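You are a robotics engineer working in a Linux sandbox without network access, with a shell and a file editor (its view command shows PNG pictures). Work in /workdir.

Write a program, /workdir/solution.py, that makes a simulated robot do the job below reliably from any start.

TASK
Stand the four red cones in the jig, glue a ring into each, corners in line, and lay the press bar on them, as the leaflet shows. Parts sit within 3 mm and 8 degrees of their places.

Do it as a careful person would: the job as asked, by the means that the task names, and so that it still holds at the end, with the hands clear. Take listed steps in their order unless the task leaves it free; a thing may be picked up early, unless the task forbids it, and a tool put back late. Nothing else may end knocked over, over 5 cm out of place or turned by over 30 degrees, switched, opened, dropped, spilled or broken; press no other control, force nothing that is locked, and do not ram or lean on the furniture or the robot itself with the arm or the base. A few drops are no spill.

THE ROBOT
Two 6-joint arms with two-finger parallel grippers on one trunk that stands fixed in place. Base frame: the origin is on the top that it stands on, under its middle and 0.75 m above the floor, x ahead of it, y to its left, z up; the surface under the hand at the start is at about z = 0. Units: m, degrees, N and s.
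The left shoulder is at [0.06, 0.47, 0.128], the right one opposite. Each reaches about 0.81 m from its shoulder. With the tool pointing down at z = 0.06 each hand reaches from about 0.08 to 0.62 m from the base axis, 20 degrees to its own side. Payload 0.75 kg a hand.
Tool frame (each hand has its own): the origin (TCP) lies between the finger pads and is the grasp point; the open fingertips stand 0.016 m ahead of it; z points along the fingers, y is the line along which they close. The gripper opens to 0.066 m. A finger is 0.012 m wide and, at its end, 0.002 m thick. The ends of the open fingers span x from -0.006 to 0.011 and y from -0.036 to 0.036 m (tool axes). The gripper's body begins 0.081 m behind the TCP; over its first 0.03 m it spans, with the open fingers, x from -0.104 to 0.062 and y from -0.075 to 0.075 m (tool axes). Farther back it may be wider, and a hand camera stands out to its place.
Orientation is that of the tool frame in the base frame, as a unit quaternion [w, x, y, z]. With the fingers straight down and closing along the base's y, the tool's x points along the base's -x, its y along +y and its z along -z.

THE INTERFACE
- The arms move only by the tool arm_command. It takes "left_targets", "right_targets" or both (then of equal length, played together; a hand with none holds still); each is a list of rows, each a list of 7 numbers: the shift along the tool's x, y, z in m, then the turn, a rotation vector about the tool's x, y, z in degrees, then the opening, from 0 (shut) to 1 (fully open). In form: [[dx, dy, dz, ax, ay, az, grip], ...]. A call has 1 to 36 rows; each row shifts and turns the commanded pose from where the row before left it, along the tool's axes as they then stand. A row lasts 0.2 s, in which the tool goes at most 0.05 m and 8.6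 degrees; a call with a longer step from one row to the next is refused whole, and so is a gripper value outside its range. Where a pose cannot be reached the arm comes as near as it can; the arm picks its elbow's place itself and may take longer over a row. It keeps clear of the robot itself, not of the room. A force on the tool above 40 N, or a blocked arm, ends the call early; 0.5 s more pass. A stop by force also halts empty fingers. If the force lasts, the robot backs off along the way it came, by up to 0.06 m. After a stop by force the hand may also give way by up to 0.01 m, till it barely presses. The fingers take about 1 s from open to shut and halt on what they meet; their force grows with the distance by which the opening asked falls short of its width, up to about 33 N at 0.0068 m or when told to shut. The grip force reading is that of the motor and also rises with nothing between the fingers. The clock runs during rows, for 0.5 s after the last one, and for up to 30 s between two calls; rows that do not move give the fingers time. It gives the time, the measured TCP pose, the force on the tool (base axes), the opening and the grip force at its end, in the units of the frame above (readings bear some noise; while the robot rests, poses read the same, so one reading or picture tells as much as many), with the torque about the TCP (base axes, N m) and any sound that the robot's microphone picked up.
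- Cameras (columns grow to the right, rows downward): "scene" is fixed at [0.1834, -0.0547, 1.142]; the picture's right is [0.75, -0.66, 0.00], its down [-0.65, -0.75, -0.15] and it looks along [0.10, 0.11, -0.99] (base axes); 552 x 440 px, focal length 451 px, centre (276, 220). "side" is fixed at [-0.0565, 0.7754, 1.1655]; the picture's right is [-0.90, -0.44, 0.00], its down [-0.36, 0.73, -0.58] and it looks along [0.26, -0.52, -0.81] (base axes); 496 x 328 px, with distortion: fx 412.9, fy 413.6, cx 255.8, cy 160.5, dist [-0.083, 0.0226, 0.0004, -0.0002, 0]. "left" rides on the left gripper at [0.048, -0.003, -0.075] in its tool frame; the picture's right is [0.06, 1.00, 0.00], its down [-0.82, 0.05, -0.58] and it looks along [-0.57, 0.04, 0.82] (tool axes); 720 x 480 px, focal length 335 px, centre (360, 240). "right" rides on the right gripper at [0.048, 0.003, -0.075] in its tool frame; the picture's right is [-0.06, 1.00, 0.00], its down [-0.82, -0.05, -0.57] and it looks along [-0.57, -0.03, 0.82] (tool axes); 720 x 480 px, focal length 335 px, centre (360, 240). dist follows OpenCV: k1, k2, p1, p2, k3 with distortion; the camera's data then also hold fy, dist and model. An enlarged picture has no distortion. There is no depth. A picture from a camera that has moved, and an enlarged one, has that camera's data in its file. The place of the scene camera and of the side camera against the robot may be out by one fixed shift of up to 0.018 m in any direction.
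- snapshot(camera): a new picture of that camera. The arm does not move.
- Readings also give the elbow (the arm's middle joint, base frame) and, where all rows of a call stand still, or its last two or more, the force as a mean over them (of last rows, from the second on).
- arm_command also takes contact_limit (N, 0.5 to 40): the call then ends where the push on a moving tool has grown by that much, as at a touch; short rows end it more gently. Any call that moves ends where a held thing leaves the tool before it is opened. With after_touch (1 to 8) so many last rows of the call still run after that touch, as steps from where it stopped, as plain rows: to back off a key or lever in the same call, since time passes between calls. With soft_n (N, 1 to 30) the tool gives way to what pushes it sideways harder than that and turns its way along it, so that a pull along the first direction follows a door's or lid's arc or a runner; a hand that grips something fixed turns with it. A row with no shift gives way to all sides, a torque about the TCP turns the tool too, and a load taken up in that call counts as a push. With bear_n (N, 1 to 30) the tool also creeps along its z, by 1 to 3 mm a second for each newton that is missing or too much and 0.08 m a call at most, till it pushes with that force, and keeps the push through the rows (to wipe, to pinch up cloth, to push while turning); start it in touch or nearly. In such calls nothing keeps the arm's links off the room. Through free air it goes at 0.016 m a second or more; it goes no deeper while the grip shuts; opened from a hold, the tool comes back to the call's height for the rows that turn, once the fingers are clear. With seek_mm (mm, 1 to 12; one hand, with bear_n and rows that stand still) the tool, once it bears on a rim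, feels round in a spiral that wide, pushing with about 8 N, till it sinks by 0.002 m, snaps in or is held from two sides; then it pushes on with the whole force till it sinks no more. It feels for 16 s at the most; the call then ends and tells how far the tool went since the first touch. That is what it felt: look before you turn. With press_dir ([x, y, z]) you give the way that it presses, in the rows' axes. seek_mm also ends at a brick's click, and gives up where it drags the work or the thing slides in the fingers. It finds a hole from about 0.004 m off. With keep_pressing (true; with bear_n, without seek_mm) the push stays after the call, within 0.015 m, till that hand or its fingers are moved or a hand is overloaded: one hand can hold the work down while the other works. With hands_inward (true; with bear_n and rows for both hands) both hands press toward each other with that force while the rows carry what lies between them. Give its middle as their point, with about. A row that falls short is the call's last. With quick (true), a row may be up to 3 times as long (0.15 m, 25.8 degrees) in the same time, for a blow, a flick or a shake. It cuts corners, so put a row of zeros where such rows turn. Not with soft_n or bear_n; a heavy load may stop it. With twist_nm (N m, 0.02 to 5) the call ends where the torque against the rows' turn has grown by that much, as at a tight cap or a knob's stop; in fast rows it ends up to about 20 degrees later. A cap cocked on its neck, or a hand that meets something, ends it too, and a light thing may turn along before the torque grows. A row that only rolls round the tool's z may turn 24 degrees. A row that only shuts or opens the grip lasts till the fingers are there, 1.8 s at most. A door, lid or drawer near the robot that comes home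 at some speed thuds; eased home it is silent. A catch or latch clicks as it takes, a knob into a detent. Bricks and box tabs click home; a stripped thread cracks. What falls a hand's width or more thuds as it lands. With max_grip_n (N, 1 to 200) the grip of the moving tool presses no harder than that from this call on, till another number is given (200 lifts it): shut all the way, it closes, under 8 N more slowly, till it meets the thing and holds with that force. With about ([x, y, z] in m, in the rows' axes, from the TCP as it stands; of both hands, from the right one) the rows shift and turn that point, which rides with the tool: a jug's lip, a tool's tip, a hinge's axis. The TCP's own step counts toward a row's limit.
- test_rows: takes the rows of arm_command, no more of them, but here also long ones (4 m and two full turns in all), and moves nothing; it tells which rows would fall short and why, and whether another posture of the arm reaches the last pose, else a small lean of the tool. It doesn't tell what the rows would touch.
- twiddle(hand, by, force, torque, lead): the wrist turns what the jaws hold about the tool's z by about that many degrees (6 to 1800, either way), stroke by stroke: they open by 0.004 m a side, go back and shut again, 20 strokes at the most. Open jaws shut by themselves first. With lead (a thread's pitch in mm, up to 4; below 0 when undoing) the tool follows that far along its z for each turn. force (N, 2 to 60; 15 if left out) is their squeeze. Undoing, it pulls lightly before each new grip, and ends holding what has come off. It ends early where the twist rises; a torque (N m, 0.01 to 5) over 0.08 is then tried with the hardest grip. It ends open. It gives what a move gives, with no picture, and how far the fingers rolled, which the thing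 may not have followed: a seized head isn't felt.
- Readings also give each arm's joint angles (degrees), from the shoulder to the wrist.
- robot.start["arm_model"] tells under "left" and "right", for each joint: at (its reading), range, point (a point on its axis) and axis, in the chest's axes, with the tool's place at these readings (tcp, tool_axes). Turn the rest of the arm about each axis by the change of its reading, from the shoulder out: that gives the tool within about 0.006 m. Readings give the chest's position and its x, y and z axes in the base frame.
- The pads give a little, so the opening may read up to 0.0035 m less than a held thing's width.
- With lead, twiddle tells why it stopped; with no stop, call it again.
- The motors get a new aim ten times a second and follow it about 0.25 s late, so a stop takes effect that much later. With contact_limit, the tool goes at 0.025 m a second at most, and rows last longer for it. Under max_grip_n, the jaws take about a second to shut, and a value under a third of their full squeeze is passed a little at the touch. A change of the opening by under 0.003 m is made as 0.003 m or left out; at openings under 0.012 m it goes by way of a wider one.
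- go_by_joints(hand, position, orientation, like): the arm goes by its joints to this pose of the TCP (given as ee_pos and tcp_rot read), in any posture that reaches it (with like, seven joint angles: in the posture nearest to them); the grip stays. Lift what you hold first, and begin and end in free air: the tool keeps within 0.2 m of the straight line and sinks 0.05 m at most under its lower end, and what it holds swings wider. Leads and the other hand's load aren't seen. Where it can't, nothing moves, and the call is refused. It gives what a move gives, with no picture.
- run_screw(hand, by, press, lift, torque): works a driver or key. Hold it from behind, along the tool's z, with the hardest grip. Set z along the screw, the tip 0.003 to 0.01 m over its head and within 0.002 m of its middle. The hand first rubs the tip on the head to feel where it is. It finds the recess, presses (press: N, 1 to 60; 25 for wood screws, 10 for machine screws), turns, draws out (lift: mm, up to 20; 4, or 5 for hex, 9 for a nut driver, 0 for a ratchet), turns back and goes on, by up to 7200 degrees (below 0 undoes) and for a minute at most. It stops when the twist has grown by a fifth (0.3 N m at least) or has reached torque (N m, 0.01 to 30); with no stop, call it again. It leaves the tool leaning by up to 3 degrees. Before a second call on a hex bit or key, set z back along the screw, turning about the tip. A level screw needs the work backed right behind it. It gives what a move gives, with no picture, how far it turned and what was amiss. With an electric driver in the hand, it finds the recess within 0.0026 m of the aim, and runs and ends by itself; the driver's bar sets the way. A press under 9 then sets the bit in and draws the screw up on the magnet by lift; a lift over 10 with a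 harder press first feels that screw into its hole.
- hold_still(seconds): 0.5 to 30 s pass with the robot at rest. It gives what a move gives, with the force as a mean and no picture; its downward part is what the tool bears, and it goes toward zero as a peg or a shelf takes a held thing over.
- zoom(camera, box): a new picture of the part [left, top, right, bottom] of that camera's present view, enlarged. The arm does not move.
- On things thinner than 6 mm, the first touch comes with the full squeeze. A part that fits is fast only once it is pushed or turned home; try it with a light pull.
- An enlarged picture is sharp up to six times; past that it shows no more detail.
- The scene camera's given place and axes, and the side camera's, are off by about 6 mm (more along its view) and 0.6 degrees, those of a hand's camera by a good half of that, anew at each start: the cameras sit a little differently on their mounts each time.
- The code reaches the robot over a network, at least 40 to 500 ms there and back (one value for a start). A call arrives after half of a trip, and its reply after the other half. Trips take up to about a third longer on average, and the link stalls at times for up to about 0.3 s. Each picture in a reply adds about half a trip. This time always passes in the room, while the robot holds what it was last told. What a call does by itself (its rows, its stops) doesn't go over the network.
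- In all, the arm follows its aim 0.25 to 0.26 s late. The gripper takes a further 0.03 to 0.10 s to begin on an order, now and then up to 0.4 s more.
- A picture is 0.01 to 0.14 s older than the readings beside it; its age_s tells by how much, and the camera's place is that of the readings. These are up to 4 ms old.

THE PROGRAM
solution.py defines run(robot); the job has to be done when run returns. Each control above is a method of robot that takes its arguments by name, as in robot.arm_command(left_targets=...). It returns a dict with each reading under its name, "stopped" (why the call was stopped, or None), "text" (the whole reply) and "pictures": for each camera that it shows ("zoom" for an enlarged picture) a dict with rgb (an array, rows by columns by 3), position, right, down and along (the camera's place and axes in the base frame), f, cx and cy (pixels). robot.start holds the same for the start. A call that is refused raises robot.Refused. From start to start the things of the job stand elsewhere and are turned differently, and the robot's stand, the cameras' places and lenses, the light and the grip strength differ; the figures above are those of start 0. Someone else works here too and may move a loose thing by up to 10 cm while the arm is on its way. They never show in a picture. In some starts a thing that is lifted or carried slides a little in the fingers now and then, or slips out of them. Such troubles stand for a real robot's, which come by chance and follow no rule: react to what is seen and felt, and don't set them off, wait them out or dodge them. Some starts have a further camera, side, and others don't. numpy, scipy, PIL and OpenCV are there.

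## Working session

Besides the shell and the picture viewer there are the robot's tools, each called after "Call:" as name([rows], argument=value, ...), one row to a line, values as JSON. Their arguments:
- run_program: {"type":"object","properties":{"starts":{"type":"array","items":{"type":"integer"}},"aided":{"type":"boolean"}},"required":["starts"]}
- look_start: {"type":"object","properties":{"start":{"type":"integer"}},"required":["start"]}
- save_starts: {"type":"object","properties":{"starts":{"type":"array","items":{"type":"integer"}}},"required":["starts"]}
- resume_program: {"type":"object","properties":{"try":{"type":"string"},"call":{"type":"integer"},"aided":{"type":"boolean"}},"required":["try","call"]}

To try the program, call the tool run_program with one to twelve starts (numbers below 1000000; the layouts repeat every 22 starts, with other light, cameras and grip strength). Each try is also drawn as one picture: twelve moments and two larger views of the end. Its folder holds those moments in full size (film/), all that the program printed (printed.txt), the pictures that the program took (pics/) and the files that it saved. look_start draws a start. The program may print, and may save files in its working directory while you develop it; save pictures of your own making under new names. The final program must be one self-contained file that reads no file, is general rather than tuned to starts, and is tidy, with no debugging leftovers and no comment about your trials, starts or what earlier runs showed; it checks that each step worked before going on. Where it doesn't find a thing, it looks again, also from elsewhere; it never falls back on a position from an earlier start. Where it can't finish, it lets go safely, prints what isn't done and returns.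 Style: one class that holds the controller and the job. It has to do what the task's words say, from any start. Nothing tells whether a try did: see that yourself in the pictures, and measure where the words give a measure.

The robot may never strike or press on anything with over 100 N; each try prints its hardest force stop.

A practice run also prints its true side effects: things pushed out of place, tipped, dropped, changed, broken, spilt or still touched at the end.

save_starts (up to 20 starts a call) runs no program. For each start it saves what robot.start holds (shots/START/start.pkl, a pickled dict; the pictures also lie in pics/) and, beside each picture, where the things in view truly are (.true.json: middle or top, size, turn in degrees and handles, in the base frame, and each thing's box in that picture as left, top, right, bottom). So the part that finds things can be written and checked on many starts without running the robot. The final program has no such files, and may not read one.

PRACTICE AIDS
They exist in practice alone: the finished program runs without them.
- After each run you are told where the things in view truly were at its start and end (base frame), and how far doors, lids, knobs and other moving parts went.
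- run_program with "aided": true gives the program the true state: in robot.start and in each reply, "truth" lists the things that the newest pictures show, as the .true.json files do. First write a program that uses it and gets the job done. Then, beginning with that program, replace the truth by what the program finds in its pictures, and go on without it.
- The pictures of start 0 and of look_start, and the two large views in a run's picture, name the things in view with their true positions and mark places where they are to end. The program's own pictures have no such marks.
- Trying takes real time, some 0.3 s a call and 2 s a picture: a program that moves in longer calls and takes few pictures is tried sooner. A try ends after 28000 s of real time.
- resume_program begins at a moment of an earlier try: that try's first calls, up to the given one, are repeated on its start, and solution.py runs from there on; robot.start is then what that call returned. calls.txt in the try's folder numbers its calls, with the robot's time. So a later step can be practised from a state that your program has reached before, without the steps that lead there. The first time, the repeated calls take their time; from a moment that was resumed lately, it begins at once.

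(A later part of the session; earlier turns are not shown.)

```bash
cd /workdir && cat src/d_vision.py src/e_arm.py
```

```text
# ---------------------------------------------------------------- pictures

def camera_pose(picture):
    axes = np.array([picture["right"], picture["down"], picture["along"]]).T
    return pose(picture["position"], Rotation.from_matrix(axes).as_matrix())


def white_of(picture):
    """Colour of the bench in a picture, scaled to a mean of one."""
    view = Record(f=picture["f"], centre=np.array([picture["cx"], picture["cy"]]),
                  frame=camera_pose(picture))
    rgb = cv2.blur(picture["rgb"].astype(np.float32), (5, 5))[::4, ::4]
    pixels = np.dstack(np.meshgrid(np.arange(rgb.shape[1]), np.arange(rgb.shape[0]))) * 4.0
    spots = on_plane(view, pixels.reshape(-1, 2), 0.0)
    bench = rgb.reshape(-1, 3)[(abs(spots[:, 0] - 0.28) < 0.24) & (abs(spots[:, 1]) < 0.56)]
    if len(bench) < 200:
        bench = rgb.reshape(-1, 3)
    bench = bench[bench.sum(1) >= np.percentile(bench.sum(1), 60)]
    white = np.median(bench / bench.mean(1, keepdims=True), axis=0)
    return white.astype(np.float32)


def make_view(picture, white, frame):
    """A picture scaled so that the bench is about (1, 1, 1), with its camera."""
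    rgb = cv2.GaussianBlur(picture["rgb"].astype(np.float32), (0, 0), 0.9) / white
    level = max(np.percentile(rgb[::4, ::4].mean(2), 80), 110.0)
    return Record(rgb=(rgb / level).astype(np.float32), f=picture["f"], frame=frame, maps={},
                  centre=np.array([picture["cx"], picture["cy"]]), size=np.array(rgb.shape[1::-1]),
                  balls=np.zeros((0, 4)))


def colour_score(colour, rgb):
    """How well pixels match a named colour, from 0 to 1."""
    logs = np.log(rgb + 0.027)
    red, blue, level = logs[..., 0] - logs[..., 1], logs[..., 2] - logs[..., 1], rgb.mean(-1)
    lit = ramp(level, 0.16, 0.28)
    if colour == "red":
        return ramp(red, 0.3, 0.55) * ramp(blue, -0.4, -0.25)
    if colour == "blue":
        return ramp(blue - red, 0.18, 0.33) * ramp(level, 0.08, 0.16)
    if colour == "brown":
        return ramp(red, 0.05, 0.13) * ramp(-blue, 0.05, 0.13) * ramp(-red, -0.55, -0.35) * lit
    if colour == "cream":
        return ramp(-blue, 0.08, 0.15) * ramp(-red, -0.15, -0.09) * ramp(blue, -0.6, -0.45) * lit
    if colour == "yellow":
        return ramp(-blue, 0.4, 0.65) * ramp(-red, -0.5, -0.35) * lit
    if colour == "steel":
        bluish = ramp(blue - red, 0.02, 0.07) * ramp(red - blue, -0.33, -0.22)
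        return np.maximum(bluish * ramp(level, 0.25, 0.4), ramp(level, 1.12, 1.25))
    if colour == "slate":
        return ramp(-level, -0.8, -0.55) * ramp(-abs(blue - red), -0.35, -0.25)
    if colour == "dark":
        return ramp(-rgb.max(-1), -0.55, -0.33)
    return np.ones_like(level)


def colour_map(view, colour):
    if colour not in view.maps:
        view.maps[colour] = colour_score(colour, view.rgb)
    return view.maps[colour]


def project(view, points):
    """Pixels of points given in the camera's frame."""
    return points[..., :2] / np.maximum(points[..., 2:], 1e-3) * view.f + view.centre


def pixel_of(view, points):
    return project(view, carry(inv(view.frame), points))


def on_plane(view, pixels, height):
    """Where the rays through the pixels meet a level plane."""
    pixels = np.atleast_2d(pixels)
    rays = np.c_[(pixels - view.centre) / view.f, np.ones(len(pixels))] @ view.frame[:3, :3].T
    origin = view.frame[:3, 3]
    return origin + rays * ((height - origin[2]) / np.minimum(rays[:, 2:], -1e-6))


def in_picture(view, pixels, border=3):
    return ((pixels > border) & (pixels < view.size - border)).all(-1)


def look_up(image, pixels):
    pixels = (pixels - 0.5).astype(np.float32)
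    return cv2.remap(image, pixels[..., 0], pixels[..., 1], cv2.INTER_LINEAR,
                     borderMode=cv2.BORDER_REPLICATE)


def hidden(part, points, eye):
    """Which points the part hides from the eye; all in the part's frame."""
    near = points @ part.planes[:, :3].T + part.planes[:, 3] + 2e-4
    far = part.planes[:, :3] @ eye + part.planes[:, 3] + 2e-4
    crossing = near / np.where(near == far, 1e-9, near - far)
    enter = np.where(near > 0, np.where(far < 0, crossing, 2), 0).max(1)
    leave = np.where((near <= 0) & (far > 0), crossing, 1).min(1)
    return enter < leave


def behind_balls(view, points):
    """Which points, given in the camera's frame, the balls that stand for the arms hide."""
    distance = norm(points, axis=1, keepdims=True)
    ahead = points / distance @ view.balls[:, :3].T
    aside = (view.balls[:, :3] ** 2).sum(1) - ahead ** 2
    return ((aside < view.balls[:, 3] ** 2) & (ahead > 0) & (ahead < distance)).any(1)


def visible_edges(view, parts, relative, blockers=(), step=5.0):
    """Points along the edges that the camera sees of a model at a pose relative to it.

    blockers are pairs of another model and its pose relative to the camera.
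    """
    eye = inv(relative)[:3, 3]
    points, normals, outer, owner = [], [], [], []
    for index, part in enumerate(parts):
        facing = np.einsum("ejk,ek->ej", part.sides, eye - part.ends[:, 0]) > 0
        rim = facing[:, 0] != facing[:, 1]
        ends = carry(relative, part.ends)
        keep = (rim | (facing.all(1) & part.creased)) & (ends[..., 2].min(1) > 0.015)
        pixels = project(view, ends[keep])
        along = pixels[:, 1] - pixels[:, 0]
        length = norm(along, axis=1) + 1e-9
        across = along[:, ::-1] * [1, -1] / length[:, None]
        middle = part.corners.mean(0)
        inward = project(view, carry(relative, 0.98 * part.ends[keep, 0] + 0.02 * middle))
        across *= np.where((across * (inward - pixels[:, 0])).sum(1) > 0, -1, 1)[:, None]
        counts = np.clip(length / step, 1, 90).astype(int) * (length > 1)
        edge = np.repeat(np.arange(len(counts)), counts)
        share = (np.arange(len(edge)) - np.repeat(np.cumsum(counts) - counts, counts) + 0.5)
        share = (share / counts[edge])[:, None]
        points.append(part.ends[keep][edge, 0] * (1 - share) + part.ends[keep][edge, 1] * share)
        normals.append(across[edge])
        outer.append(rim[keep][edge])
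        owner.append(np.full(len(edge), index))
    points, normals, outer, owner = map(np.concatenate, (points, normals, outer, owner))
    seen = in_picture(view, project(view, carry(relative, points)))
    seen &= ~behind_balls(view, carry(relative, points))
    for index, part in enumerate(parts):
        seen[seen] = ~hidden(part, points[seen], eye) | (owner[seen] == index)
    for others, place in blockers:
        theirs = carry(inv(place) @ relative, points)
        for part in others:
            seen[seen] = ~hidden(part, theirs[seen], inv(place)[:3, 3])
    colours = np.array([part.colour for part in parts])[owner[seen]]
    return Record(points=points[seen], normals=normals[seen], outer=outer[seen], colours=colours)


def edge_evidence(view, edges, pixels, reach):
    """Strength of a fitting edge in the picture at offsets along each point's normal."""
    offsets = np.arange(-reach - 3, reach + 3.01, 0.5)
    lines = pixels[:, None] + offsets[:, None] * edges.normals[:, None]
    sideways = edges.normals[:, None, ::-1] * [1.5, -1.5]
    profile = sum(look_up(view.rgb, lines + k * sideways) for k in (-1, 0, 1)) / 3
    logs = np.log(profile + 0.15)
    change = logs[:, 7:-5] - logs[:, 5:-7]
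    grey = change.mean(2, keepdims=True)
    slope = np.sqrt(grey[..., 0] ** 2 + 6 * ((change - grey) ** 2).sum(2))
    match = np.ones(profile.shape[:2], np.float32)
    for colour in set(edges.colours):
        match[edges.colours == colour] = colour_score(colour, profile[edges.colours == colour])
    inside, outside = match[:, :-12], match[:, 12:]
    plain = (edges.colours == "any")[:, None]
    fitting = np.where(edges.outer[:, None], inside * (1 - 0.7 * outside),
                       0.7 * np.maximum(inside, outside))
    return offsets[6:-6], slope, np.where(plain, 0.5, fitting)


def match_edges(view, edges, pixels, reach):
    """The offset of the picture's edge from each point, and a weight for it."""
    offsets, slope, fitting = edge_evidence(view, edges, pixels, reach)
    strength = slope / (slope + 0.04) * (0.08 + 0.92 * fitting)
    peak = (slope[:, 1:-1] >= slope[:, 2:]) & (slope[:, 1:-1] > slope[:, :-2])
    score = peak * strength[:, 1:-1] * np.exp(-0.5 * (offsets[1:-1] / reach) ** 2)
    best, rows = score.argmax(1) + 1, np.arange(len(pixels))
    before, top, after = (slope[rows, best + k] for k in (-1, 0, 1))
    shift = np.clip(0.25 * (before - after) / np.minimum(before - 2 * top + after, -1e-6), -1, 1)
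    return offsets[best] + shift, strength[rows, best] * (score.max(1) > 0.03)


def best_shift(view, edges, pixels, reach):
    """The shift in the picture, within reach, that lays the model's outline on its colour."""
    stride = max(1.5, reach / 22)
    steps = np.arange(-reach, reach + 0.1, stride)
    shifts = np.dstack(np.meshgrid(steps, steps)).reshape(-1, 2)
    score = np.zeros(len(shifts))
    for colour in set(edges.colours) - {"any"}:
        pick = np.nonzero((edges.colours == colour) & edges.outer)[0]
        if len(pick):
            thin = 1 + len(pick) // 150
            pick = pick[::thin]
            image = cv2.GaussianBlur(colour_map(view, colour), (0, 0), stride)
            spots = pixels[pick] + shifts[:, None]
            gap = edges.normals[pick] * (1.5 + 1.5 * stride)
            score += thin * (look_up(image, spots - gap) - look_up(image, spots + gap)).sum(1)
    score *= 1 - 0.3 * (shifts ** 2).sum(1) / reach ** 2
    return shifts[score.argmax()], stride


def pixel_motion(view, relative, points):
    """Derivative of the points' pixels by a twist of the model."""
    base = project(view, carry(relative, points))
    moved = [project(view, carry(relative @ from_twist(0.01 * e), points)) for e in np.eye(6)]
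    return (np.stack(moved, 2) - base[..., None]) * 100


def fit_once(view, parts, guess, doubt, blockers, start, slack):
    """One run of the edge fit, from coarse to fine, begun at the pose start."""
    lost = Record(share=0.0, count=0, merit=0.0)
    edges = visible_edges(view, parts, start, blockers)
    if len(edges.points) < 12:
        return lost
    prior, relative = inv(doubt), start
    motion = pixel_motion(view, start, edges.points)
    sigma = np.sqrt(np.median(np.einsum("nik,kl,nil->n", motion, doubt, motion)))
    reach = float(np.clip(slack * sigma, 3, 110))
    if reach > 7:
        shift, stride = best_shift(view, edges, project(view, carry(start, edges.points)), reach)
        mean = motion.mean(0)
        gain = doubt @ mean.T @ inv(mean @ doubt @ mean.T + np.eye(2))
        relative = start @ from_twist(gain @ shift)
        reach = min(reach, 6 + 2 * stride + reach / 10)
    while True:
        edges = visible_edges(view, parts, relative, blockers)
        if len(edges.points) < 12:
            return lost
        pixels = project(view, carry(relative, edges.points))
        offsets, weights = match_edges(view, edges, pixels, np.ceil(reach))
        slopes = np.einsum("ni,nik->nk", edges.normals, pixel_motion(view, relative, edges.points))
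        strayed, step = to_twist(inv(guess) @ relative), np.zeros(6)
        for scale in (1.0, 0.5, 0.3, 0.25):
            misses = offsets - slopes @ step
            trust = weights / (1 + (misses / max(scale * reach, 0.6)) ** 2) ** 2
            information = (slopes.T * trust) @ slopes * 0.5
            step = np.linalg.solve(information + prior,
                                   0.5 * slopes.T @ (trust * offsets) - prior @ strayed)
        relative = relative @ from_twist(step)
        if reach <= 2:
            break
        reach = max(2, reach * 0.75)
    found = (abs(offsets - slopes @ step) < 1.3) & (weights > 0.12)
    return Record(relative=relative, information=information, pull=prior @ (strayed + step),
                  share=float(found.mean()), count=int(found.sum()), merit=float(trust.mean()))


def fit_model(view, parts, guess, doubt, blockers=(), good=0.7, tries=6, slack=2.5):
    """Fits a model's edges to the view, from a guess of its pose relative to the camera.

    doubt is the guess's covariance, as a twist of the model. Gives the pose, what the picture
    tells there (curvature and slope of the likelihood) and the share of the edges found.
    """
    best = fit_once(view, parts, guess, doubt, blockers, guess, slack)
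    strays = np.random.default_rng(0).standard_normal((tries // 2, 6)) @ np.linalg.cholesky(doubt).T
    for stray in np.stack([strays, -strays], 1).reshape(-1, 6):
        if best.share >= good:
            break
        other = fit_once(view, parts, guess, doubt, blockers, guess @ from_twist(stray), slack)
        if other.share * other.count > best.share * best.count:
            best = other
    return best


def colour_spots(view, colour, height, radius):
    """Places on the bench, best first, where a patch of that colour and size lies."""
    cell = 0.004
    xs, ys = np.meshgrid(np.arange(-0.05, 0.66, cell), np.arange(-0.7, 0.62, cell))
    plane = np.dstack([xs, ys, np.full(xs.shape, height)])
    pixels = pixel_of(view, plane)
    plan = look_up(colour_map(view, colour), pixels) * in_picture(view, pixels, 0)
    near, far = (cv2.GaussianBlur(plan, (0, 0), k * radius / cell) for k in (0.7, 1.6))
    patch = near - far
    peaks = (patch > 0.07) & (patch >= cv2.dilate(patch, np.ones((11, 11))))
    return plane[peaks][np.argsort(-patch[peaks])] * [1, 1, 0]


# ---------------------------------------------------------------- the arms

SIDE = {"left": 1, "right": -1}
SHOULDER = {hand: np.array([0.0603, 0.47 * side, 0.128]) for hand, side in SIDE.items()}
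AXES = np.array([Z, Y, Y, Z, Y, Z])
LINKS = np.array([[0, 0, 0], [0.06, 0, 0.3], [0, 0, 0], [0, 0, 0.3], [0, 0, 0], [0, 0, 0.1998]])
LOWEST = np.array([-170, -100, 20, -170, 10, -168])
HIGHEST = np.array([170, 67, 170, 170, 122, 168])
PLAY = np.array([0.3, 0.5, 0.55, 0.2, 0.25, 0.35])
FULL_OPENING = 0.066
CAMERA_MOUNT = {"left": pose((0.048, -0.003, -0.0743), turn((-28.09, -26.47, 83.63))),
                "right": pose((0.048, 0.003, -0.0743), turn((-26.9, -28.55, 90.22)))}

# Balls that cover the arm, as x, y, z and radius in mm.
UPPER_ARM = np.array([[0, 0, z, 42] for z in (120, 180, 240, 300)] + [[60, 0, 300, 45]]) / 1000
FOREARM = np.array([[0, 0, z, 40] for z in (50, 100, 150, 200, 250, 300)]) / 1000
GRIPPER = np.array([[0, y, -90, 23] for y in (-58, -30, 0, 30, 58)]
                   + [[0, 0, z, 36] for z in (-125, -160)] + [[52, 0, -90, 16]]
                   + [[x, y, -120, 25] for x in (-55, -85) for y in (-14, 14)]) / 1000
FINGER = np.array([[1, 1.5, 14, 2], [7, 1.5, 14, 2], [4, 3, 8, 4], [4, 4, -2, 6], [4, 6, -14, 9],
                   [4, 8, -30, 12], [6, 10, -48, 16], [8, 10, -66, 19]]) / 1000


def other_hand(hand):
    return "left" if hand == "right" else "right"


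def joint_signs(hand):
    """The left arm's readings are mirrored."""
    return np.where(AXES[:, 2] > 0, -SIDE[hand], 1)


def chain(hand, joints):
    """The frame of each joint, turned, and last the tool's; joints may be a whole path."""
    joints = np.asarray(joints, float)
    turns = np.tile(np.eye(4), joints.shape + (1, 1))
    rotations = turn((joints[..., None] * AXES).reshape(-1, 3))
    turns[..., :3, :3] = rotations.reshape(joints.shape + (3, 3))
    frames, frame = [], pose(SHOULDER[hand])
    for k, link in enumerate(LINKS):
        frames.append(frame @ turns[..., k, :, :])
        frame = frames[-1] @ pose(link)
    return frames + [frame]


def solve_arm(hand, tool):
    """Joint angles for a tool pose, with elbow up and wrist bent forward; None out of reach."""
    wrist = tool[:3, 3] - LINKS[5, 2] * tool[:3, 2] - SHOULDER[hand]
    upper, fore, distance = norm(LINKS[1]), LINKS[3, 2], norm(wrist)
    if not 0.03 < distance < upper + fore:
        return None
    opening = np.arccos((upper ** 2 + distance ** 2 - fore ** 2) / (2 * upper * distance))
    bend = np.arccos((distance ** 2 - upper ** 2 - fore ** 2) / (2 * upper * fore))
    crook = angle_between(LINKS[1], Z)
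    arm = [heading(wrist), angle_between(wrist, Z) - np.degrees(opening) - crook,
           np.degrees(bend) + crook]
    rest = (turn(arm[0] * Z) @ turn((arm[1] + arm[2]) * Y)).T @ tool[:3, :3]
    twist, pitch = heading(rest[:, 2]), angle_between(rest[:, 2], Z)
    roll = heading((turn(twist * Z) @ turn(pitch * Y)).T @ rest[:, 0])
    return np.array(arm + [twist, pitch, roll])


def leeway(joints):
    """Degrees left to the nearest joint limit."""
    return np.minimum(joints - LOWEST, HIGHEST - joints).min()


def finger_balls(width):
    ball = FINGER + [0, width / 2, 0, 0]
    return np.vstack([ball, ball * [1, -1, 1, 1]])


def placed_balls(frames, balls):
    """The balls in the base frame, for each of the frames."""
    centres = np.einsum("...ij,kj->...ki", frames[..., :3, :3], balls[:, :3])
    radii = np.broadcast_to(balls[:, 3:], centres.shape[:-1] + (1,))
    return np.concatenate([centres + frames[..., None, :3, 3], radii], -1)


def gap_to_model(parts, place, balls):
    """A lower bound of each ball's distance from a model."""
    local = carry(inv(place), balls[..., :3])
    gaps = np.full(local.shape[:-1], 0.06)
    for part in parts:
        low, high = part.corners.min(0) - 0.1, part.corners.max(0) + 0.1
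        near = ((local > low) & (local < high)).all(-1)
        outside = (local[near] @ part.planes[:, :3].T + part.planes[:, 3]).max(1)
        gaps[near] = np.minimum(gaps[near], outside - balls[near][:, 3])
    return gaps


def paced(hand, path, speed):
    """The path cut into rows, gently sped up and slowed down; speed 1 is a brisk pace."""
    tools = chain(hand, path)[-1]
    turns = Rotation.from_matrix(tools[:-1, :3, :3].transpose(0, 2, 1) @ tools[1:, :3, :3])
    effort = np.max([norm(np.diff(tools[:, :3, 3], axis=0), axis=1) / 0.034,
                     np.degrees(turns.magnitude()) / 6.2,
                     abs(np.diff(path, axis=0)).max(1) / 8], axis=0)
    effort = np.r_[0, np.cumsum(effort / speed + 1e-6)]
    for count in itertools.count(1):
        steps = np.minimum(1, np.minimum(np.arange(1, count + 1), np.arange(count, 0, -1)) / 3)
        if steps.sum() >= effort[-1]:
            marks = np.cumsum(steps) / steps.sum() * effort[-1]
            return np.stack([np.interp(marks, effort, angles) for angles in path.T], 1)
```

```bash
cd /workdir && cat src/f_core.py
```

```text
# ---------------------------------------------------------------- the controller

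JOINT_DOUBT = spread(0.5, 0.6, 0.6, 1.8, 1.6, 3.2)
SLACK = spread(0.25, 0.25, 0.25, 0.8, 0.8, 0.8)
FIT_NOISE = spread(0.2, 0.2, 0.2, 0.3, 0.3, 0.3)
ON_BENCH = spread(0.2, 0.2, 14, 14, 14, 0.3)
IN_HAND = spread(7, 7, 7, 5, 5, 5)
MARGIN = 0.022
STAND_OFF = 0.075
PARKED = np.array([0.0, -22, 82, 0, 112, 0])
LOOKOUTS = [("right", (0.28, -0.3, 0.25), 35), ("left", (0.3, 0.3, 0.25), -35),
            ("right", (0.38, -0.47, 0.22), 0), ("right", (0.2, -0.12, 0.25), 70),
            ("left", (0.3, 0.1, 0.26), -55)]
CONE_SEAT = 0.114


def cone_grasps():
    """Across two opposite edges, near the centre of mass, from a slant that clears the mouth."""
    grasps = []
    for corner, slant, roll in itertools.product(range(6), (58, 71, 85, 100), (0, 180)):
        edge = -0.0045 if roll == 0 else 0.0135
        frame = pose((0, 0, -0.0325), tool_axes(60 * corner, slant, roll)) @ pose((-edge, 0, -0.004))
        grasps.append((abs(slant - 65) / 2 + roll / 6, frame))
    return grasps


class Assembly:
    """The robot's belief about the bench, its moves and the job.

    The belief is a Kalman filter over a tree of frames: hands, cameras and things, each placed
    in its parent. A step that goes wrong raises RuntimeError and is tried again after a new look.
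    """

    def __init__(self, robot):
        self.robot = robot
        self.nodes, self.arms, self.slots = {}, {}, {}
        self.doubt = np.zeros((0, 0))
        pictures = robot.start["pictures"]
        self.white = {camera: white_of(pictures[camera]) for camera in ("scene", *SIDE)}
        self.set_node("scene camera", None, camera_pose(pictures["scene"]),
                      spread(0.7, 0.7, 0.6, 11, 11, 12))
        for hand in SIDE:
            self.arms[hand] = Record(offsets=np.zeros(6), grip=1.0, load=None)
            self.set_doubt(hand + " joints", JOINT_DOUBT)
            self.set_node(hand, None, np.eye(4), SLACK)
            self.set_node(hand + " camera", hand, CAMERA_MOUNT[hand],
                          spread(0.3, 0.3, 0.3, 2.7, 2.7, 2.7))
        self.take_readings(robot.start)
        for hand in SIDE:
            self.restart_command(hand)

    # ------------------------------------------------------------ belief

    def set_doubt(self, name, doubt):
        if name not in self.slots:
            self.slots[name] = slice(len(self.doubt), len(self.doubt) + 6)
            self.doubt = np.pad(self.doubt, (0, 6))
        slot = self.slots[name]
        self.doubt[slot], self.doubt[:, slot] = 0, 0
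        self.doubt[slot, slot] = doubt

    def add_doubt(self, name, doubt):
        self.doubt[self.slots[name], self.slots[name]] += doubt

    def set_node(self, name, parent, local, doubt, wander=IN_HAND):
        """wander is how far the thing may have strayed when it isn't seen where it should be."""
        self.nodes[name] = Record(parent=parent, local=local, wander=wander)
        self.set_doubt(name, doubt)

    def things(self, sort=None):
        return [name for name in self.nodes if name.split()[0] in ([sort] if sort else KINDS)]

    def joints(self, hand):
        return self.arms[hand].reading + self.arms[hand].offsets

    def place(self, name):
        """A frame's pose in the base frame."""
        if name is None:
            return np.eye(4)
        node = self.nodes[name]
        above = chain(name, self.joints(name))[-1] if name in SIDE else self.place(node.parent)
        return above @ node.local

    def seen_from(self, origin, name):
        return inv(self.place(origin)) @ self.place(name)

    def slopes(self, name, origin=None):
        """Derivative, by the filter's state, of a frame's twist against another frame."""
        slopes = np.zeros((6, len(self.doubt)))
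        if name in SIDE:
            back = inv(self.place(name))
            slopes[:, self.slots[name + " joints"]] = np.transpose(
                [adjoint(back @ frame)[:, :3] @ axis
                 for frame, axis in zip(chain(name, self.joints(name)), AXES)])
        elif self.nodes[name].parent:
            slopes = adjoint(inv(self.nodes[name].local)) @ self.slopes(self.nodes[name].parent)
        slopes[:, self.slots[name]] += np.eye(6)
        if origin:
            slopes -= adjoint(self.seen_from(name, origin)) @ self.slopes(origin)
        return slopes

    def doubt_between(self, origin, name):
        slopes = self.slopes(name, origin)
        return slopes @ self.doubt @ slopes.T + FIT_NOISE

    def hand_over(self, name, parent, doubt, wander=IN_HAND):
        """From now on the thing rides with another frame."""
        change = np.eye(len(self.doubt))
        change[self.slots[name]] = self.slopes(name, parent)
        self.doubt = change @ self.doubt @ change.T
        self.nodes[name] = Record(parent=parent, local=self.seen_from(parent, name), wander=wander)
        self.add_doubt(name, doubt)

    def weigh(self, camera, name, fit):
        """The change of state that a fit calls for, the doubt it removes and how odd it is."""
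        slopes, prior = self.slopes(name, camera), inv(self.doubt_between(camera, name))
        miss = to_twist(inv(self.seen_from(camera, name)) @ fit.relative)
        left = inv(fit.information + prior)
        twist = left @ (fit.information @ miss + fit.pull)
        gain = self.doubt @ slopes.T @ prior
        return gain @ twist, gain @ (inv(prior) - left) @ gain.T, twist @ prior @ twist

    def absorb(self, camera, name, fit):
        change, removed, oddness = self.weigh(camera, name, fit)
        if oddness > 25:
            self.add_doubt(name, 4 * self.nodes[name].wander)
            change, removed, _ = self.weigh(camera, name, fit)
        self.doubt -= (removed + removed.T) / 2
        for other, node in self.nodes.items():
            node.local = node.local @ from_twist(change[self.slots[other]])
        for hand, arm in self.arms.items():
            arm.offsets = arm.offsets + change[self.slots[hand + " joints"]]

    def fade_slack(self, hand, degrees):
        """What the joint offsets don't explain holds only near the posture where it was seen."""
        kept, slot = np.exp(-degrees / 150), self.slots[hand]
        self.nodes[hand].local = from_twist(kept * to_twist(self.nodes[hand].local))
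        self.doubt[slot] *= kept
        self.doubt[:, slot] *= kept
        self.add_doubt(hand, (1 - kept ** 2) * SLACK)

    # ------------------------------------------------------------ looking

    def view_of(self, camera, picture):
        view = make_view(picture, self.white[camera], self.place(camera + " camera"))
        view.source, view.camera = camera, camera + " camera"
        balls = np.vstack([self.arm_balls(hand) for hand in SIDE if hand != camera])
        view.balls = np.c_[carry(inv(view.frame), balls[:, :3]), balls[:, 3] + 0.004]
        return view

    def snapshot(self, camera):
        return self.view_of(camera, self.robot.snapshot(camera=camera)["pictures"][camera])

    def zoom(self, camera, points):
        """An enlarged picture that shows the points."""
        picture = self.robot.start["pictures"][camera]
        size = np.array(picture["rgb"].shape[1::-1])
        lens = Record(f=picture["f"], centre=np.array([picture["cx"], picture["cy"]]),
                      frame=self.place(camera + " camera"))
        pixels = pixel_of(lens, points)
        half = np.clip((np.ptp(pixels, axis=0) / size).max() * 1.25, 1 / 4, 1) * size / 2
        middle = np.clip((pixels.min(0) + pixels.max(0)) / 2, half, size - half)
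        box = [int(round(edge)) for edge in (*(middle - half), *(middle + half))]
        return self.view_of(camera, self.robot.zoom(camera=camera, box=box)["pictures"]["zoom"])

    def blockers(self, view, name):
        """What may hide a thing in a view, with its pose relative to the camera."""
        models = [(kind_of(other).parts, self.seen_from(view.camera, other))
                  for other in self.things() if other != name]
        if view.source in SIDE:
            models.append((finger_shadow(self.arms[view.source].width),
                           self.seen_from(view.camera, view.source)))
        return models

    def observe(self, view, name):
        """Corrects the belief by a thing's edges. None if they are out of sight, False if amiss."""
        sort, blockers = kind_of(name), self.blockers(view, name)
        guess, doubt = self.seen_from(view.camera, name), self.doubt_between(view.camera, name)
        if len(visible_edges(view, sort.parts, guess, blockers).points) < 16:
            return None
        fit = fit_model(view, sort.parts, guess, doubt, blockers, sort.usual, 2)
        if fit.share < sort.usual and name != "jig":
            wider = fit_model(view, sort.parts, guess, doubt + self.nodes[name].wander, blockers,
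                              sort.usual)
            if wider.share > fit.share + 0.1:
                fit = wider
        if fit.share < 0.62 * sort.usual or fit.count < 10:
            return False
        self.absorb(view.camera, name, fit)
        return True

    def look(self, camera, name, *others):
        """Takes a picture in which the thing must show; the others are used if they do."""
        view = self.snapshot(camera)
        for other in others:
            self.observe(view, other)
        if not self.observe(view, name):
            raise RuntimeError(f"the {name} is not where it should be")

    def match_spot(self, camera, sort, spot):
        """The best fit, in an enlarged picture, of a thing that lies on the bench at a spot."""
        span = 1.2 * norm(carry(sort.rest, sort.balls[:, :3]), axis=1).max()
        view = self.zoom(camera, spot + block((-span, span), (-span, span), [sort.height]))
        blockers, into = self.blockers(view, None), adjoint(inv(sort.rest))
        doubt = into @ (ON_BENCH + spread(0.6, 0.6, 0, 0, 0, 10)) @ into.T
        fits = []
        for yaw in sort.headings:
            guess = inv(view.frame) @ pose(spot, turn(yaw * Z)) @ sort.rest
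            fits.append(fit_model(view, sort.parts, guess, doubt, blockers, tries=0))
            if len(fits) >= 4 and max(fit.share for fit in fits) > sort.usual:
                break
        return max(fits, key=lambda fit: fit.merit * (fit.count >= 20))

    def set_on_bench(self, name, place, looseness):
        """Believes a thing to rest on the bench at about a place, as flat as it can lie."""
        rest = kind_of(name).rest
        level = place @ inv(rest)
        level = pose(level[:3, 3] * [1, 1, 0], turn(heading(level[:, 0]) * Z))
        into = adjoint(inv(rest))
        doubt = spread(0.2, 0.2, looseness, looseness, looseness, 0.3)
        self.set_node(name, None, level @ rest, into @ doubt @ into.T, into @ ON_BENCH @ into.T)

    def is_free(self, spot):
        """Whether no known thing, and no part of the robot, takes up a spot on the bench."""
        ball = np.array([[spot[0], spot[1], 0.012, 0.008]])
        models = [(kind_of(name).parts, self.place(name)) for name in self.things()]
        return all(gap_to_model(parts, place, ball)[0] > 0 for parts, place in models + self.stands())

    def missing(self, *labels):
        return [name for label in labels for name in names_of(label) if name not in self.nodes]

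    def discover(self, view, label):
        """Adds the things of a kind that the view shows and that are still missing."""
        sort, fits = KINDS[label], []
        for spot in colour_spots(view, sort.colour, sort.height, sort.radius):
            wanted = len(self.missing(label))
            if sum(fit.share > sort.usual for fit in fits) >= wanted or len(fits) > wanted + 5:
                break
            top = carry(inv(view.frame), [spot + sort.height * Z])
            if self.is_free(spot) and not behind_balls(view, top)[0]:
                fits.append(self.match_spot(view.source, sort, spot))
        for fit in sorted(fits, key=lambda fit: -fit.share):
            if self.missing(label) and fit.share > 0.8 * sort.usual and fit.count >= 20:
                name, place = self.missing(label)[0], self.place(view.camera) @ fit.relative
                if self.is_free((place @ inv(sort.rest))[:3, 3]):
                    self.set_on_bench(name, place, 100)
                    self.absorb(view.camera, name, fit)

    def calibrate_camera(self, hand):
        """Finds how the hand's camera sits, from the fingertips that it sees."""
        view = self.snapshot(hand)
        fit = fit_model(view, fingertips(self.arms[hand].width), self.seen_from(view.camera, hand),
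                        self.doubt_between(view.camera, hand), good=0.9)
        if fit.share > 0.6:
            self.absorb(view.camera, hand, fit)
        return view

    # ------------------------------------------------------------ keeping clear

    def arm_balls(self, hand, joints=None):
        frames = chain(hand, self.joints(hand) if joints is None else joints)
        return np.concatenate([placed_balls(frames[1], UPPER_ARM), placed_balls(frames[3], FOREARM),
                               placed_balls(frames[6], GRIPPER),
                               placed_balls(frames[6], finger_balls(self.arms[hand].width))], -2)

    def stands(self):
        return [(STAND, np.eye(4))] + [(BASE, pose(SHOULDER[hand] * [1, 1, 0])) for hand in SIDE]

    def gaps(self, hand, path, touched=(), load=None):
        """For each posture, the least distance from the arm and its load to anything else.

        Fingers and load may come near the touched things. load is a thing and its pose in the hand.
        """
        path = np.atleast_2d(path)
        balls = self.arm_balls(hand, path)
        upper, body = len(UPPER_ARM), len(UPPER_ARM) + len(FOREARM) + len(GRIPPER)
        if load:
            carried = placed_balls(chain(hand, path)[-1] @ load[1], kind_of(load[0]).balls)
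            balls = np.concatenate([balls, carried], 1)
        checks = [(parts, place, balls[:, upper:]) for parts, place in self.stands()]
        checks += [(FLOOR, np.eye(4), balls[:, :body if "bench" in touched else None])]
        if "jig" in self.nodes:
            bench = pose(self.place("jig")[:3, 3])
            checks += [(WALLS, bench, balls), (LEAFLET, bench, balls[:, :body])]
        for name in self.things():
            if name != self.arms[hand].load and not (load and name == load[0]):
                checks.append((kind_of(name).parts, self.place(name),
                               balls[:, :body if name in touched else None]))
        other = self.arm_balls(other_hand(hand))
        apart = norm(balls[:, :body, None, :3] - other[:, :3], axis=-1)
        apart = (apart - balls[:, :body, None, 3] - other[:, 3]).min((1, 2)) - 0.02
        return np.min([gap_to_model(*check).min(1) for check in checks] + [apart], axis=0)

    def posture(self, hand, tool):
        """The joint angles that bring the tool to a pose; None if the arm can't take them."""
        joints = solve_arm(hand, tool @ inv(self.nodes[hand].local))
        return None if joints is None or leeway(joints) < 0 else joints

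    def strain(self, hand, tools, touched=(), load=None):
        """A cost of passing through these tool poses: high near joint limits and obstacles."""
        path = [self.posture(hand, tool) for tool in tools]
        if any(joints is None for joints in path) or abs(np.diff(path, axis=0)).max(initial=0) > 45:
            return np.inf
        gap, room = self.gaps(hand, path, touched, load).min(), leeway(np.array(path))
        if gap < 0 or room < 3:
            return np.inf
        return 150 * max(0, 1 - gap / 0.025) ** 2 + 150 * max(0, 1 - room / 20) ** 2

    def load_of(self, hand):
        name = self.arms[hand].load
        return name and (name, self.nodes[name].local)

    def route(self, hand, goal):
        """A path of joint angles to the goal that keeps clear of everything."""
        start, load = self.joints(hand), self.load_of(hand)
        ends = self.gaps(hand, [start, goal], load=load)

        def rated(*stops):
            legs = [np.linspace(a, b, 2 + int(abs(b - a).max() / 2.5))
                    for a, b in zip((start, *stops), (*stops, goal))]
            path = np.vstack(legs)
            gone = np.r_[0, np.cumsum(abs(np.diff(path, axis=0)).max(1))]
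            wanted = np.min([ends[0] + (gone - 3) / 1000, ends[1] + (gone[-1] - gone - 3) / 1000,
                             np.full(len(path), MARGIN)], axis=0)
            gaps = self.gaps(hand, path, load=load)
            return Record(path=path, lack=max(0, (wanted - gaps).max()), gap=gaps.min())

        def detours():
            yield ()
            for height in (0.05, 0.1, 0.16):
                lifted = [self.posture(hand, raised(chain(hand, end)[-1], height))
                          for end in (start, goal)]
                lifted = [joints for joints in lifted if joints is not None]
                yield from [(joints,) for joints in lifted] + [lifted]
            random = np.random.default_rng(0)
            for reach in np.linspace(8, 35, 60):
                stops = np.linspace(start, goal, 4)[1:3] + reach * random.standard_normal(6)
                yield np.clip(stops + reach / 2 * random.standard_normal((2, 6)), LOWEST, HIGHEST)

        best = None
        for stops in detours():
            option = rated(*stops)
            if option.lack == 0:
                return option.path
            if best is None or option.lack < best.lack:
                best = option
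        if best.gap < min(0.002, ends.min() - 0.002):
            raise RuntimeError(f"the {hand} arm finds no free way")
        return best.path

    # ------------------------------------------------------------ moving

    def take_readings(self, reply):
        for hand, arm in self.arms.items():
            w, x, y, z = reply[hand + "_tcp_rot"]
            arm.tool = pose(reply[hand + "_ee_pos"], Rotation.from_quat([x, y, z, w]).as_matrix())
            arm.width = reply[hand + "_gripper_width"]
            arm.reading = np.delete(reply[hand + "_joint angles"], 2) * joint_signs(hand)
            finer = solve_arm(hand, arm.tool)
            if finer is not None and abs(finer - arm.reading).max() < 0.6:
                arm.reading = finer

    def restart_command(self, hand):
        """At the start and after a stop, the commanded pose is the measured one."""
        arm = self.arms[hand]
        arm.command, arm.commanded_tool, arm.lean = arm.reading, arm.tool, np.zeros(6)

    def send(self, hand, rows, **options):
        before = self.arms[hand].reading
        reply = self.robot.arm_command(**{hand + "_targets": rows}, **options)
        self.take_readings(reply)
        self.fade_slack(hand, abs(self.arms[hand].reading - before).sum())
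        if reply["stopped"]:
            self.restart_command(hand)
            raise RuntimeError(f"the {hand} arm was stopped: {reply['stopped']}")

    def play(self, hand, path, speed=1.0):
        """Runs the arm along a path of joint angles.

        Each joint's command leads by the play that friction leaves it, on the side to which it
        last moved, and by the sag that the joint shows now.
        """
        arm = self.arms[hand]
        aim = self.joints(hand)
        sag = arm.command - aim - PLAY * arm.lean
        rows = []
        for joints in paced(hand, path, speed):
            moves = abs(joints - aim) > 0.07
            arm.lean = np.where(moves, np.sign(joints - aim), arm.lean)
            aim = np.where(moves, joints, aim)
            arm.command = aim + sag + PLAY * arm.lean
            goal = chain(hand, arm.command)[-1]
            whole = inv(arm.commanded_tool) @ goal
            pieces = 1 + int(max(norm(whole[:3, 3]) / 0.049, norm(rotvec(whole)) / 8.5))
            for tool in between(arm.commanded_tool, goal, pieces):
                step = inv(arm.commanded_tool) @ tool
                rows.append([*map(float, step[:3, 3]), *map(float, rotvec(step)), arm.grip])
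                arm.commanded_tool = tool
        for first in range(0, len(rows), 36):
            self.send(hand, rows[first:first + 36])

    def travel(self, hand, tool, speed=1.0):
        """Goes to a tool pose by a free way."""
        goal = self.posture(hand, tool)
        if goal is None:
            raise RuntimeError(f"the {hand} arm can't reach there")
        self.play(hand, self.route(hand, goal), speed)

    def glide(self, hand, *tools, speed=0.5):
        """Goes through tool poses in straight lines."""
        path, last = [self.joints(hand)], self.place(hand)
        for tool in tools:
            count = 1 + int(max(norm(tool[:3, 3] - last[:3, 3]) / 0.01, norm(rotvec(inv(last) @ tool)) / 3))
            path += [solve_arm(hand, step @ inv(self.nodes[hand].local))
                     for step in between(last, tool, count)]
            last = tool
        if any(joints is None or leeway(joints) < -3 for joints in path[1:]):
            raise RuntimeError(f"the {hand} arm can't reach there")
        self.play(hand, np.array(path), speed)

    def settle(self, hand, tool, within=1.0, speed=0.5):
        """Glides to a tool pose and corrects till it is within so many mm; gives the miss."""
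        for _ in range(5):
            self.glide(hand, tool, speed=speed)
            twist = to_twist(inv(tool) @ self.place(hand))
            miss = norm(twist[3:]) + 0.7 * norm(twist[:3])
            if miss < within:
                break
        return miss

    def set_grip(self, hand, opening, **options):
        self.arms[hand].grip = float(np.clip(opening / FULL_OPENING, 0, 1))
        self.send(hand, [[0, 0, 0, 0, 0, 0, self.arms[hand].grip]] * 2, **options)
```

```bash
cd /workdir && cat src/g_job.py dev/harness.py dev/lib.py dev/plan1.py
```

```text
    # ------------------------------------------------------------ finding and handling things

    def park(self, hand):
        if abs(self.joints(hand) - PARKED).max() > 5:
            self.play(hand, self.route(hand, PARKED))

    def review(self, view):
        """Forgets the loose things that have gone from their places and looks for all missing."""
        for name in self.things():
            if self.nodes[name].parent is None and name != "jig" and view.source == "scene":
                near = self.zoom("scene", carry(self.place(name), kind_of(name).balls[:, :3]))
                if self.observe(near, name) is False:
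                    del self.nodes[name]
            elif name == "jig":
                self.observe(view, name)
        for label in KINDS:
            self.discover(view, label)

    def survey(self, *labels):
        """Looks with the scene camera, then from above with the hands', till all these are found."""
        for hand in SIDE:
            self.park(hand)
        self.review(self.snapshot("scene"))
        for hand, spot, yaw in LOOKOUTS:
            if not self.missing(*labels):
                return
            self.travel(hand, pose(spot, tool_axes(yaw, -15)))
            self.review(self.snapshot(hand))
            self.review(self.snapshot("scene"))
            self.park(hand)
        if self.missing(*labels):
            raise RuntimeError("found no " + ", ".join(self.missing(*labels)))

    def best_goal(self, hand, name, grasp, goals, hover, touched):
        """The easiest of the poses in which a thing, held so, may be put down, and its cost."""
        costs = []
        for goal in goals:
            tools = [raised(goal, height) @ grasp for height in (hover, hover / 2, 0.002)]
            cost = self.strain(hand, tools, touched, (name, inv(grasp)))
            if cost < np.inf:
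                cost += 0.15 * abs(self.posture(hand, tools[0]) - PARKED).sum()
            costs.append(cost)
        return int(np.argmin(costs)), min(costs)

    def best_grasp(self, hand, name, grasps, onward):
        """The easiest of the grasps, each a cost and a tool pose; onward adds what follows."""
        options = []
        for cost, grasp in grasps:
            tool = self.place(name) @ grasp
            if tool[2, 2] < -0.2:
                tools = [tool @ pose(-STAND_OFF * Z), tool, raised(tool, 0.03)]
                cost += self.strain(hand, tools, (name, "bench"))
                if cost < np.inf:
                    cost += 0.15 * abs(self.posture(hand, tool) - PARKED).sum()
                    options.append((cost + onward(grasp), grasp))
        cost, grasp = min(options, key=lambda option: option[0], default=(np.inf, None))
        if cost == np.inf:
            raise RuntimeError(f"the {hand} hand has no way to take the {name}")
        return grasp

    def pick(self, hand, name, grasps, onward, widths, force):
        """Grips a thing, looking at it all the way in, and lifts it."""
        for _ in range(4):
            grasp, planned = self.best_grasp(hand, name, grasps, onward), self.place(name)
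            self.travel(hand, planned @ grasp @ pose(-STAND_OFF * Z))
            self.look(hand, name, "jig")
            if norm(to_twist(inv(planned) @ self.place(name))) < 25:
                break
        self.settle(hand, self.place(name) @ grasp @ pose(-0.032 * Z), 2.5)
        self.look(hand, name)
        for _ in range(3):
            self.settle(hand, self.place(name) @ grasp, 1.5)
            self.look(hand, name)
            if norm((inv(grasp) @ self.seen_from(name, hand))[:3, 3]) < 0.002:
                break
        self.set_grip(hand, 0, max_grip_n=force)
        if not widths[0] < self.arms[hand].width < widths[1]:
            raise RuntimeError(f"the fingers missed the {name}")
        self.hand_over(name, hand, spread(2, 2, 2, 1.5, 1.5, 1.5))
        self.arms[hand].load = name
        self.glide(hand, raised(self.place(hand), 0.03))
        self.look(hand, name)

    def tool_for(self, hand, place):
        """The tool pose that brings the hand's load to a place."""
        return place @ inv(self.nodes[self.arms[hand].load].local)

    def let_go(self, hand, support, opening=FULL_OPENING):
        name, self.arms[hand].load = self.arms[hand].load, None
        self.hand_over(name, support, spread(3, 3, 3, 2, 2, 2))
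        self.set_grip(hand, opening)

    def withdraw(self, hand):
        self.glide(hand, self.place(hand) @ pose(-0.06 * Z))

    # ------------------------------------------------------------ the cones

    def stand_cone(self, socket):
        seats = [pose((0, SOCKET_Y[socket], CONE_SEAT), turn(60 * k * Z)) for k in range(6)]
        loose = [name for name in self.things("cone") if self.nodes[name].parent is None]
        name = max(loose, key=lambda cone: self.place(cone)[0, 3] + 0.2 * self.place(cone)[1, 3])

        def onward(grasp):
            goals = [self.place("jig") @ seat for seat in seats]
            return self.best_goal("left", name, grasp, goals, 0.075, ["jig"])

        self.pick("left", name, cone_grasps(), lambda grasp: onward(grasp)[1], (0.045, 0.063), 15)
        seat = seats[onward(inv(self.nodes[name].local))[0]]

        def above(height):
            return self.tool_for("left", raised(self.place("jig") @ seat, height))

        self.travel("left", above(0.075), 0.7)
        self.look("left", name, "jig")
        self.settle("left", above(0.03), 3)
        self.look("left", name, "jig")
        self.settle("left", above(0.004), 1.5)
        self.let_go("left", "jig")
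        self.withdraw("left")
        self.look("left", name, "jig")

    def work(self):
        self.take_readings(self.robot.hold_still(seconds=0.5))
        for hand in SIDE:
            self.calibrate_camera(hand)
        self.survey(*KINDS)
        for socket in range(4):
            self.stand_cone(socket)


def run(robot):
    Assembly(robot).work()
# ================= development harness (not part of the final program)
import time, pickle, traceback, copy, os
np.set_printoptions(precision=2, suppress=True, linewidth=200)
LOG = open('log.txt', 'w')
def P(*a):
    print(*a, file=LOG, flush=True)
def overlay(view, items, blockers=()):
    im = np.clip(255 * (view.rgb[..., ::-1] * 0.8) ** 0.8, 0, 255).astype(np.uint8).copy()
    for parts, rel, bl, col in items:
        e = visible_edges(view, parts, rel, bl, 3)
        for u in project(view, carry(rel, e.points)): cv2.circle(im, (int(u[0]), int(u[1])), 0, col, -1)
    return im
class Counting:
    def __init__(s, robot):
        s.robot = robot; s.start = robot.start; s.Refused = robot.Refused; s.n = 0; s.t = robot.start.get('time_s', 0); s.truth = robot.start.get('truth'); s.last = robot.start
    def __getattr__(s, k):
        f = getattr(s.robot, k)
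        def g(**kw):
            r = f(**kw); s.n += 1; s.t = r.get('time_s', s.t); s.last = r
            if r.get('truth'): s.truth = r['truth']
            if r.get('stopped'): P('   STOP', r['stopped'], '|', r['text'][:600].replace('\n', ' / '))
            elif k == 'arm_command':
                extra = [l for l in r['text'].split('\n') if not any(w in l.split(':')[0] for w in ('left_', 'right_', 'chest', 'time_s'))]
                if extra and extra != getattr(Counting, 'seen', None): Counting.seen = extra; P('   TEXT', extra)
            return r
        return g
CEN = {'cone': (0, 0, -.0495), 'ring': (0, 0, .008), 'bottle': (0, 0, .054), 'bar': (0, 0, .024)}
class Dev(Assembly):
    def tag(s): return f'[{s.robot.n} {s.robot.t:.0f}s]'
    def absorb(s, camera, name, fit):
        before = s.seen_from(camera, name); odd = s.weigh(camera, name, fit)[2]
        super().absorb(camera, name, fit)
        msg = ''
        k = name.split()[0]
        if s.robot.truth and k in CEN:
            c = carry(s.place(name), CEN[k]); T = [t for t in s.robot.truth if k in t['name']]
            if T:
                b = min(T, key=lambda t: norm(c - t['centre'])); msg = f"truth err {(c - b['centre']) * 1e3} yaw {b['yaw']} tilt {b['tilt']}"
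        P(s.tag(), ' fit', camera[:5], name, f'sh {fit.share:.2f} n {fit.count} odd {odd:.0f} d', to_twist(inv(before) @ s.seen_from(camera, name)).round(1), 'local', to_twist(s.nodes[name].local).round(1) if s.nodes[name].parent else '', msg)
    def observe(s, view, name):
        r = super().observe(view, name)
        if r is False: P(s.tag(), ' MISS', view.camera, name)
        view.drawn = getattr(view, 'drawn', []) + [(kind_of(name).parts, s.seen_from(view.camera, name), s.blockers(view, name), (0, 255, 0) if r else (0, 0, 255))]
        cv2.imwrite(f'o{view.n:03d}_{view.source}.jpg', overlay(view, view.drawn))
        return r
    def view_of(s, camera, picture):
        v = super().view_of(camera, picture); v.n = s.robot.n
        if camera in SIDE: P(s.tag(), ' creep', to_twist(inv(s.arms[camera].tool) @ camera_pose(picture) @ inv(CAMERA_MOUNT[camera])))
        return v
    def match_spot(s, camera, sort, spot):
        f = super().match_spot(camera, sort, spot); P(s.tag(), ' spot', sort.colour, spot[:2] * 1e3, f'{f.share:.2f} {f.count}'); return f
    def play(s, hand, path, speed=1.0):
        a = s.arms[hand]; lean = a.lean.copy(); q0 = s.joints(hand)
        super().play(hand, path, speed)
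        e = s.joints(hand) - path[-1]; T = chain(hand, path[-1])[-1]
        P(s.tag(), hand[0], 'q', s.joints(hand).round(0), 'dq', (path[-1] - q0).round(1), 'e', e.round(2), 'flip', ((a.lean - lean) / 2).astype(int), 'mm', ((chain(hand, s.joints(hand))[-1] - T)[:3, 3] * 1e3).round(1), f'w {a.width * 1e3:.1f}')
    def set_grip(s, hand, opening, **kw):
        super().set_grip(hand, opening, **kw); P(s.tag(), 'grip', hand, opening, kw, s.arms[hand].width, s.robot.last[hand + '_finger_force'])
    def route(s, hand, goal):
        t = time.process_time(); p = super().route(hand, goal)
        P(s.tag(), ' route', len(p), f'gap {s.gaps(hand, p, load=s.load_of(hand)).min() * 1e3:.0f} cpu {time.process_time() - t:.1f}'); return p
    def checkpoint(s, label):
        pickle.dump({k: v for k, v in s.__dict__.items() if k != 'robot'}, open(f'cp_{label}.pkl', 'wb')); P(s.tag(), 'CHECKPOINT', label, 'call', s.robot.n)
        P('   offsets', {h: a.offsets for h, a in s.arms.items()})
    def restore(s, path):
        s.__dict__.update(pickle.load(open(path, 'rb'))); s.take_readings(s.robot.start)
for _n in [n for n in ('survey', 'pick', 'stand_cone', 'glue_cone', 'glue_all', 'seat_ring', 'lay_bar', 'recover', 'take_bottle', 'return_bottle') if hasattr(Assembly, n)]:
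    def _wrap(_n=_n):
        def f(s, *a, **k):
            P(s.tag(), '==', _n, [x for x in a if isinstance(x, (str, int))])
            try: r = getattr(Assembly, _n)(s, *a, **k)
            except RuntimeError as e: P(s.tag(), '!! TROUBLE in', _n, e); raise
            if _n != 'pick': s.checkpoint(f'{s.robot.n:03d}_{_n}')
            return r
        setattr(Dev, _n, f)
    _wrap()
def run(robot):
    job = Dev(Counting(robot))
    try: main(job)
    except Exception: P(traceback.format_exc()); print(traceback.format_exc()[-400:])
    P(job.tag(), 'END cpu', time.process_time())
def main(job): job.work()
import glob,json,pickle,os,sys
open('/tmp/all.py','w').write(''.join(open(f).read() for f in sorted(glob.glob('/workdir/src/*.py'))));exec(compile(open('/tmp/all.py').read(),'/tmp/all.py','exec'))
np.set_printoptions(precision=2, suppress=True, linewidth=170)
def load(f):
    c=json.load(open(f[:-4]+'.json'));c['rgb']=cv2.imread(f)[...,::-1].copy();return c
def overlay(view,items,sc=1,blockers=()):
    im=np.clip(255*(view.rgb[...,::-1]*0.8)**0.8,0,255).astype(np.uint8);im=cv2.resize(im,None,fx=sc,fy=sc,interpolation=cv2.INTER_CUBIC)
    for parts,rel in items:
        e=visible_edges(view,parts,rel,blockers,3)
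        for u in project(view,carry(rel,e.points)): cv2.circle(im,(int(u[0]*sc),int(u[1]*sc)),0,(0,255,0),-1)
    return im
def grid(ims,cols,out='/workdir/v/a.png'):
    H=max(i.shape[0] for i in ims);W=max(i.shape[1] for i in ims);M=np.zeros((-(-len(ims)//cols)*H,cols*W,3),np.uint8)
    for k,i in enumerate(ims): M[k//cols*H:k//cols*H+i.shape[0],k%cols*W:k%cols*W+i.shape[1]]=i
    cv2.imwrite(out,M)
exec(open('/workdir/dev/lib.py').read())
import time
def truth_of(st):
    T={}
    for f in glob.glob(f'shots/{st}/pics/*true.json'):
        for t in json.load(open(f))['things']: T[(t['name'],*t['centre'])]=t
    return list(T.values())
def job_of(st):
    S=pickle.load(open(f'shots/{st}/start.pkl','rb'));J=Assembly(Record(start=S));n={}
    T=truth_of(st);c=np.array([t['centre'] for t in T if 'cone' in t['name']])
    J.set_on_bench('jig',pose((c[:,0].min()+.013,c[:,1].min()-.308,0)),1)
    for t in T:
        k=[k for k in KINDS if k in t['name']]
        if not k: continue
        k=k[0];name=J.missing(k)[0]
        if k=='cone':
            R=turn((t['yaw']-90)*Z)@CONE_LYING[:3,:3];F=pose(t['centre']+R[:,2]*.0495,R)
        else: F=pose([*t['centre'][:2],0],turn((t['yaw']-(0 if k=='bottle' else 90))*Z))
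        J.set_on_bench(name,F,1)
    for h in SIDE: J.arms[h].reading=PARKED.copy()
    return J
if __name__=='__main__':
  for st in map(int,sys.argv[1:]):
    J=job_of(st);print(st,J.place('jig')[:2,3],J.missing(*KINDS))
    for socket in range(4):
        t=time.time()
        seats = [pose((0, SOCKET_Y[socket], CONE_SEAT), turn(60 * k * Z)) for k in range(6)]
        loose = [name for name in J.things("cone") if J.nodes[name].parent is None]
        name = max(loose, key=lambda cone: J.place(cone)[0, 3] + 0.2 * J.place(cone)[1, 3])
        goals = [J.place("jig") @ seat for seat in seats]
        on=lambda g:J.best_goal("left", name, g, goals, 0.075, ["jig"])
        try: g=J.best_grasp('left',name,cone_grasps(),lambda g:on(g)[1])
        except RuntimeError as e: print(e);break
        k,c=on(g);T=J.place(name)@g;G=goals[k]@g
        print('  ',socket,'slant',round(angle_between(g[:3,2],-Z)),'pick',J.posture('left',T).round(),'z %.0f'%(T[2,3]*1e3),'put',J.posture('left',G).round(),'head %.0f cost %.0f gap %.0f t %.1f'%(heading(G[:,2]),c,1e3*J.gaps('left',J.posture('left',G),['jig'],(name,inv(g)))[0],time.time()-t))
        J.set_node(name,'jig',seats[k],SLACK)
```

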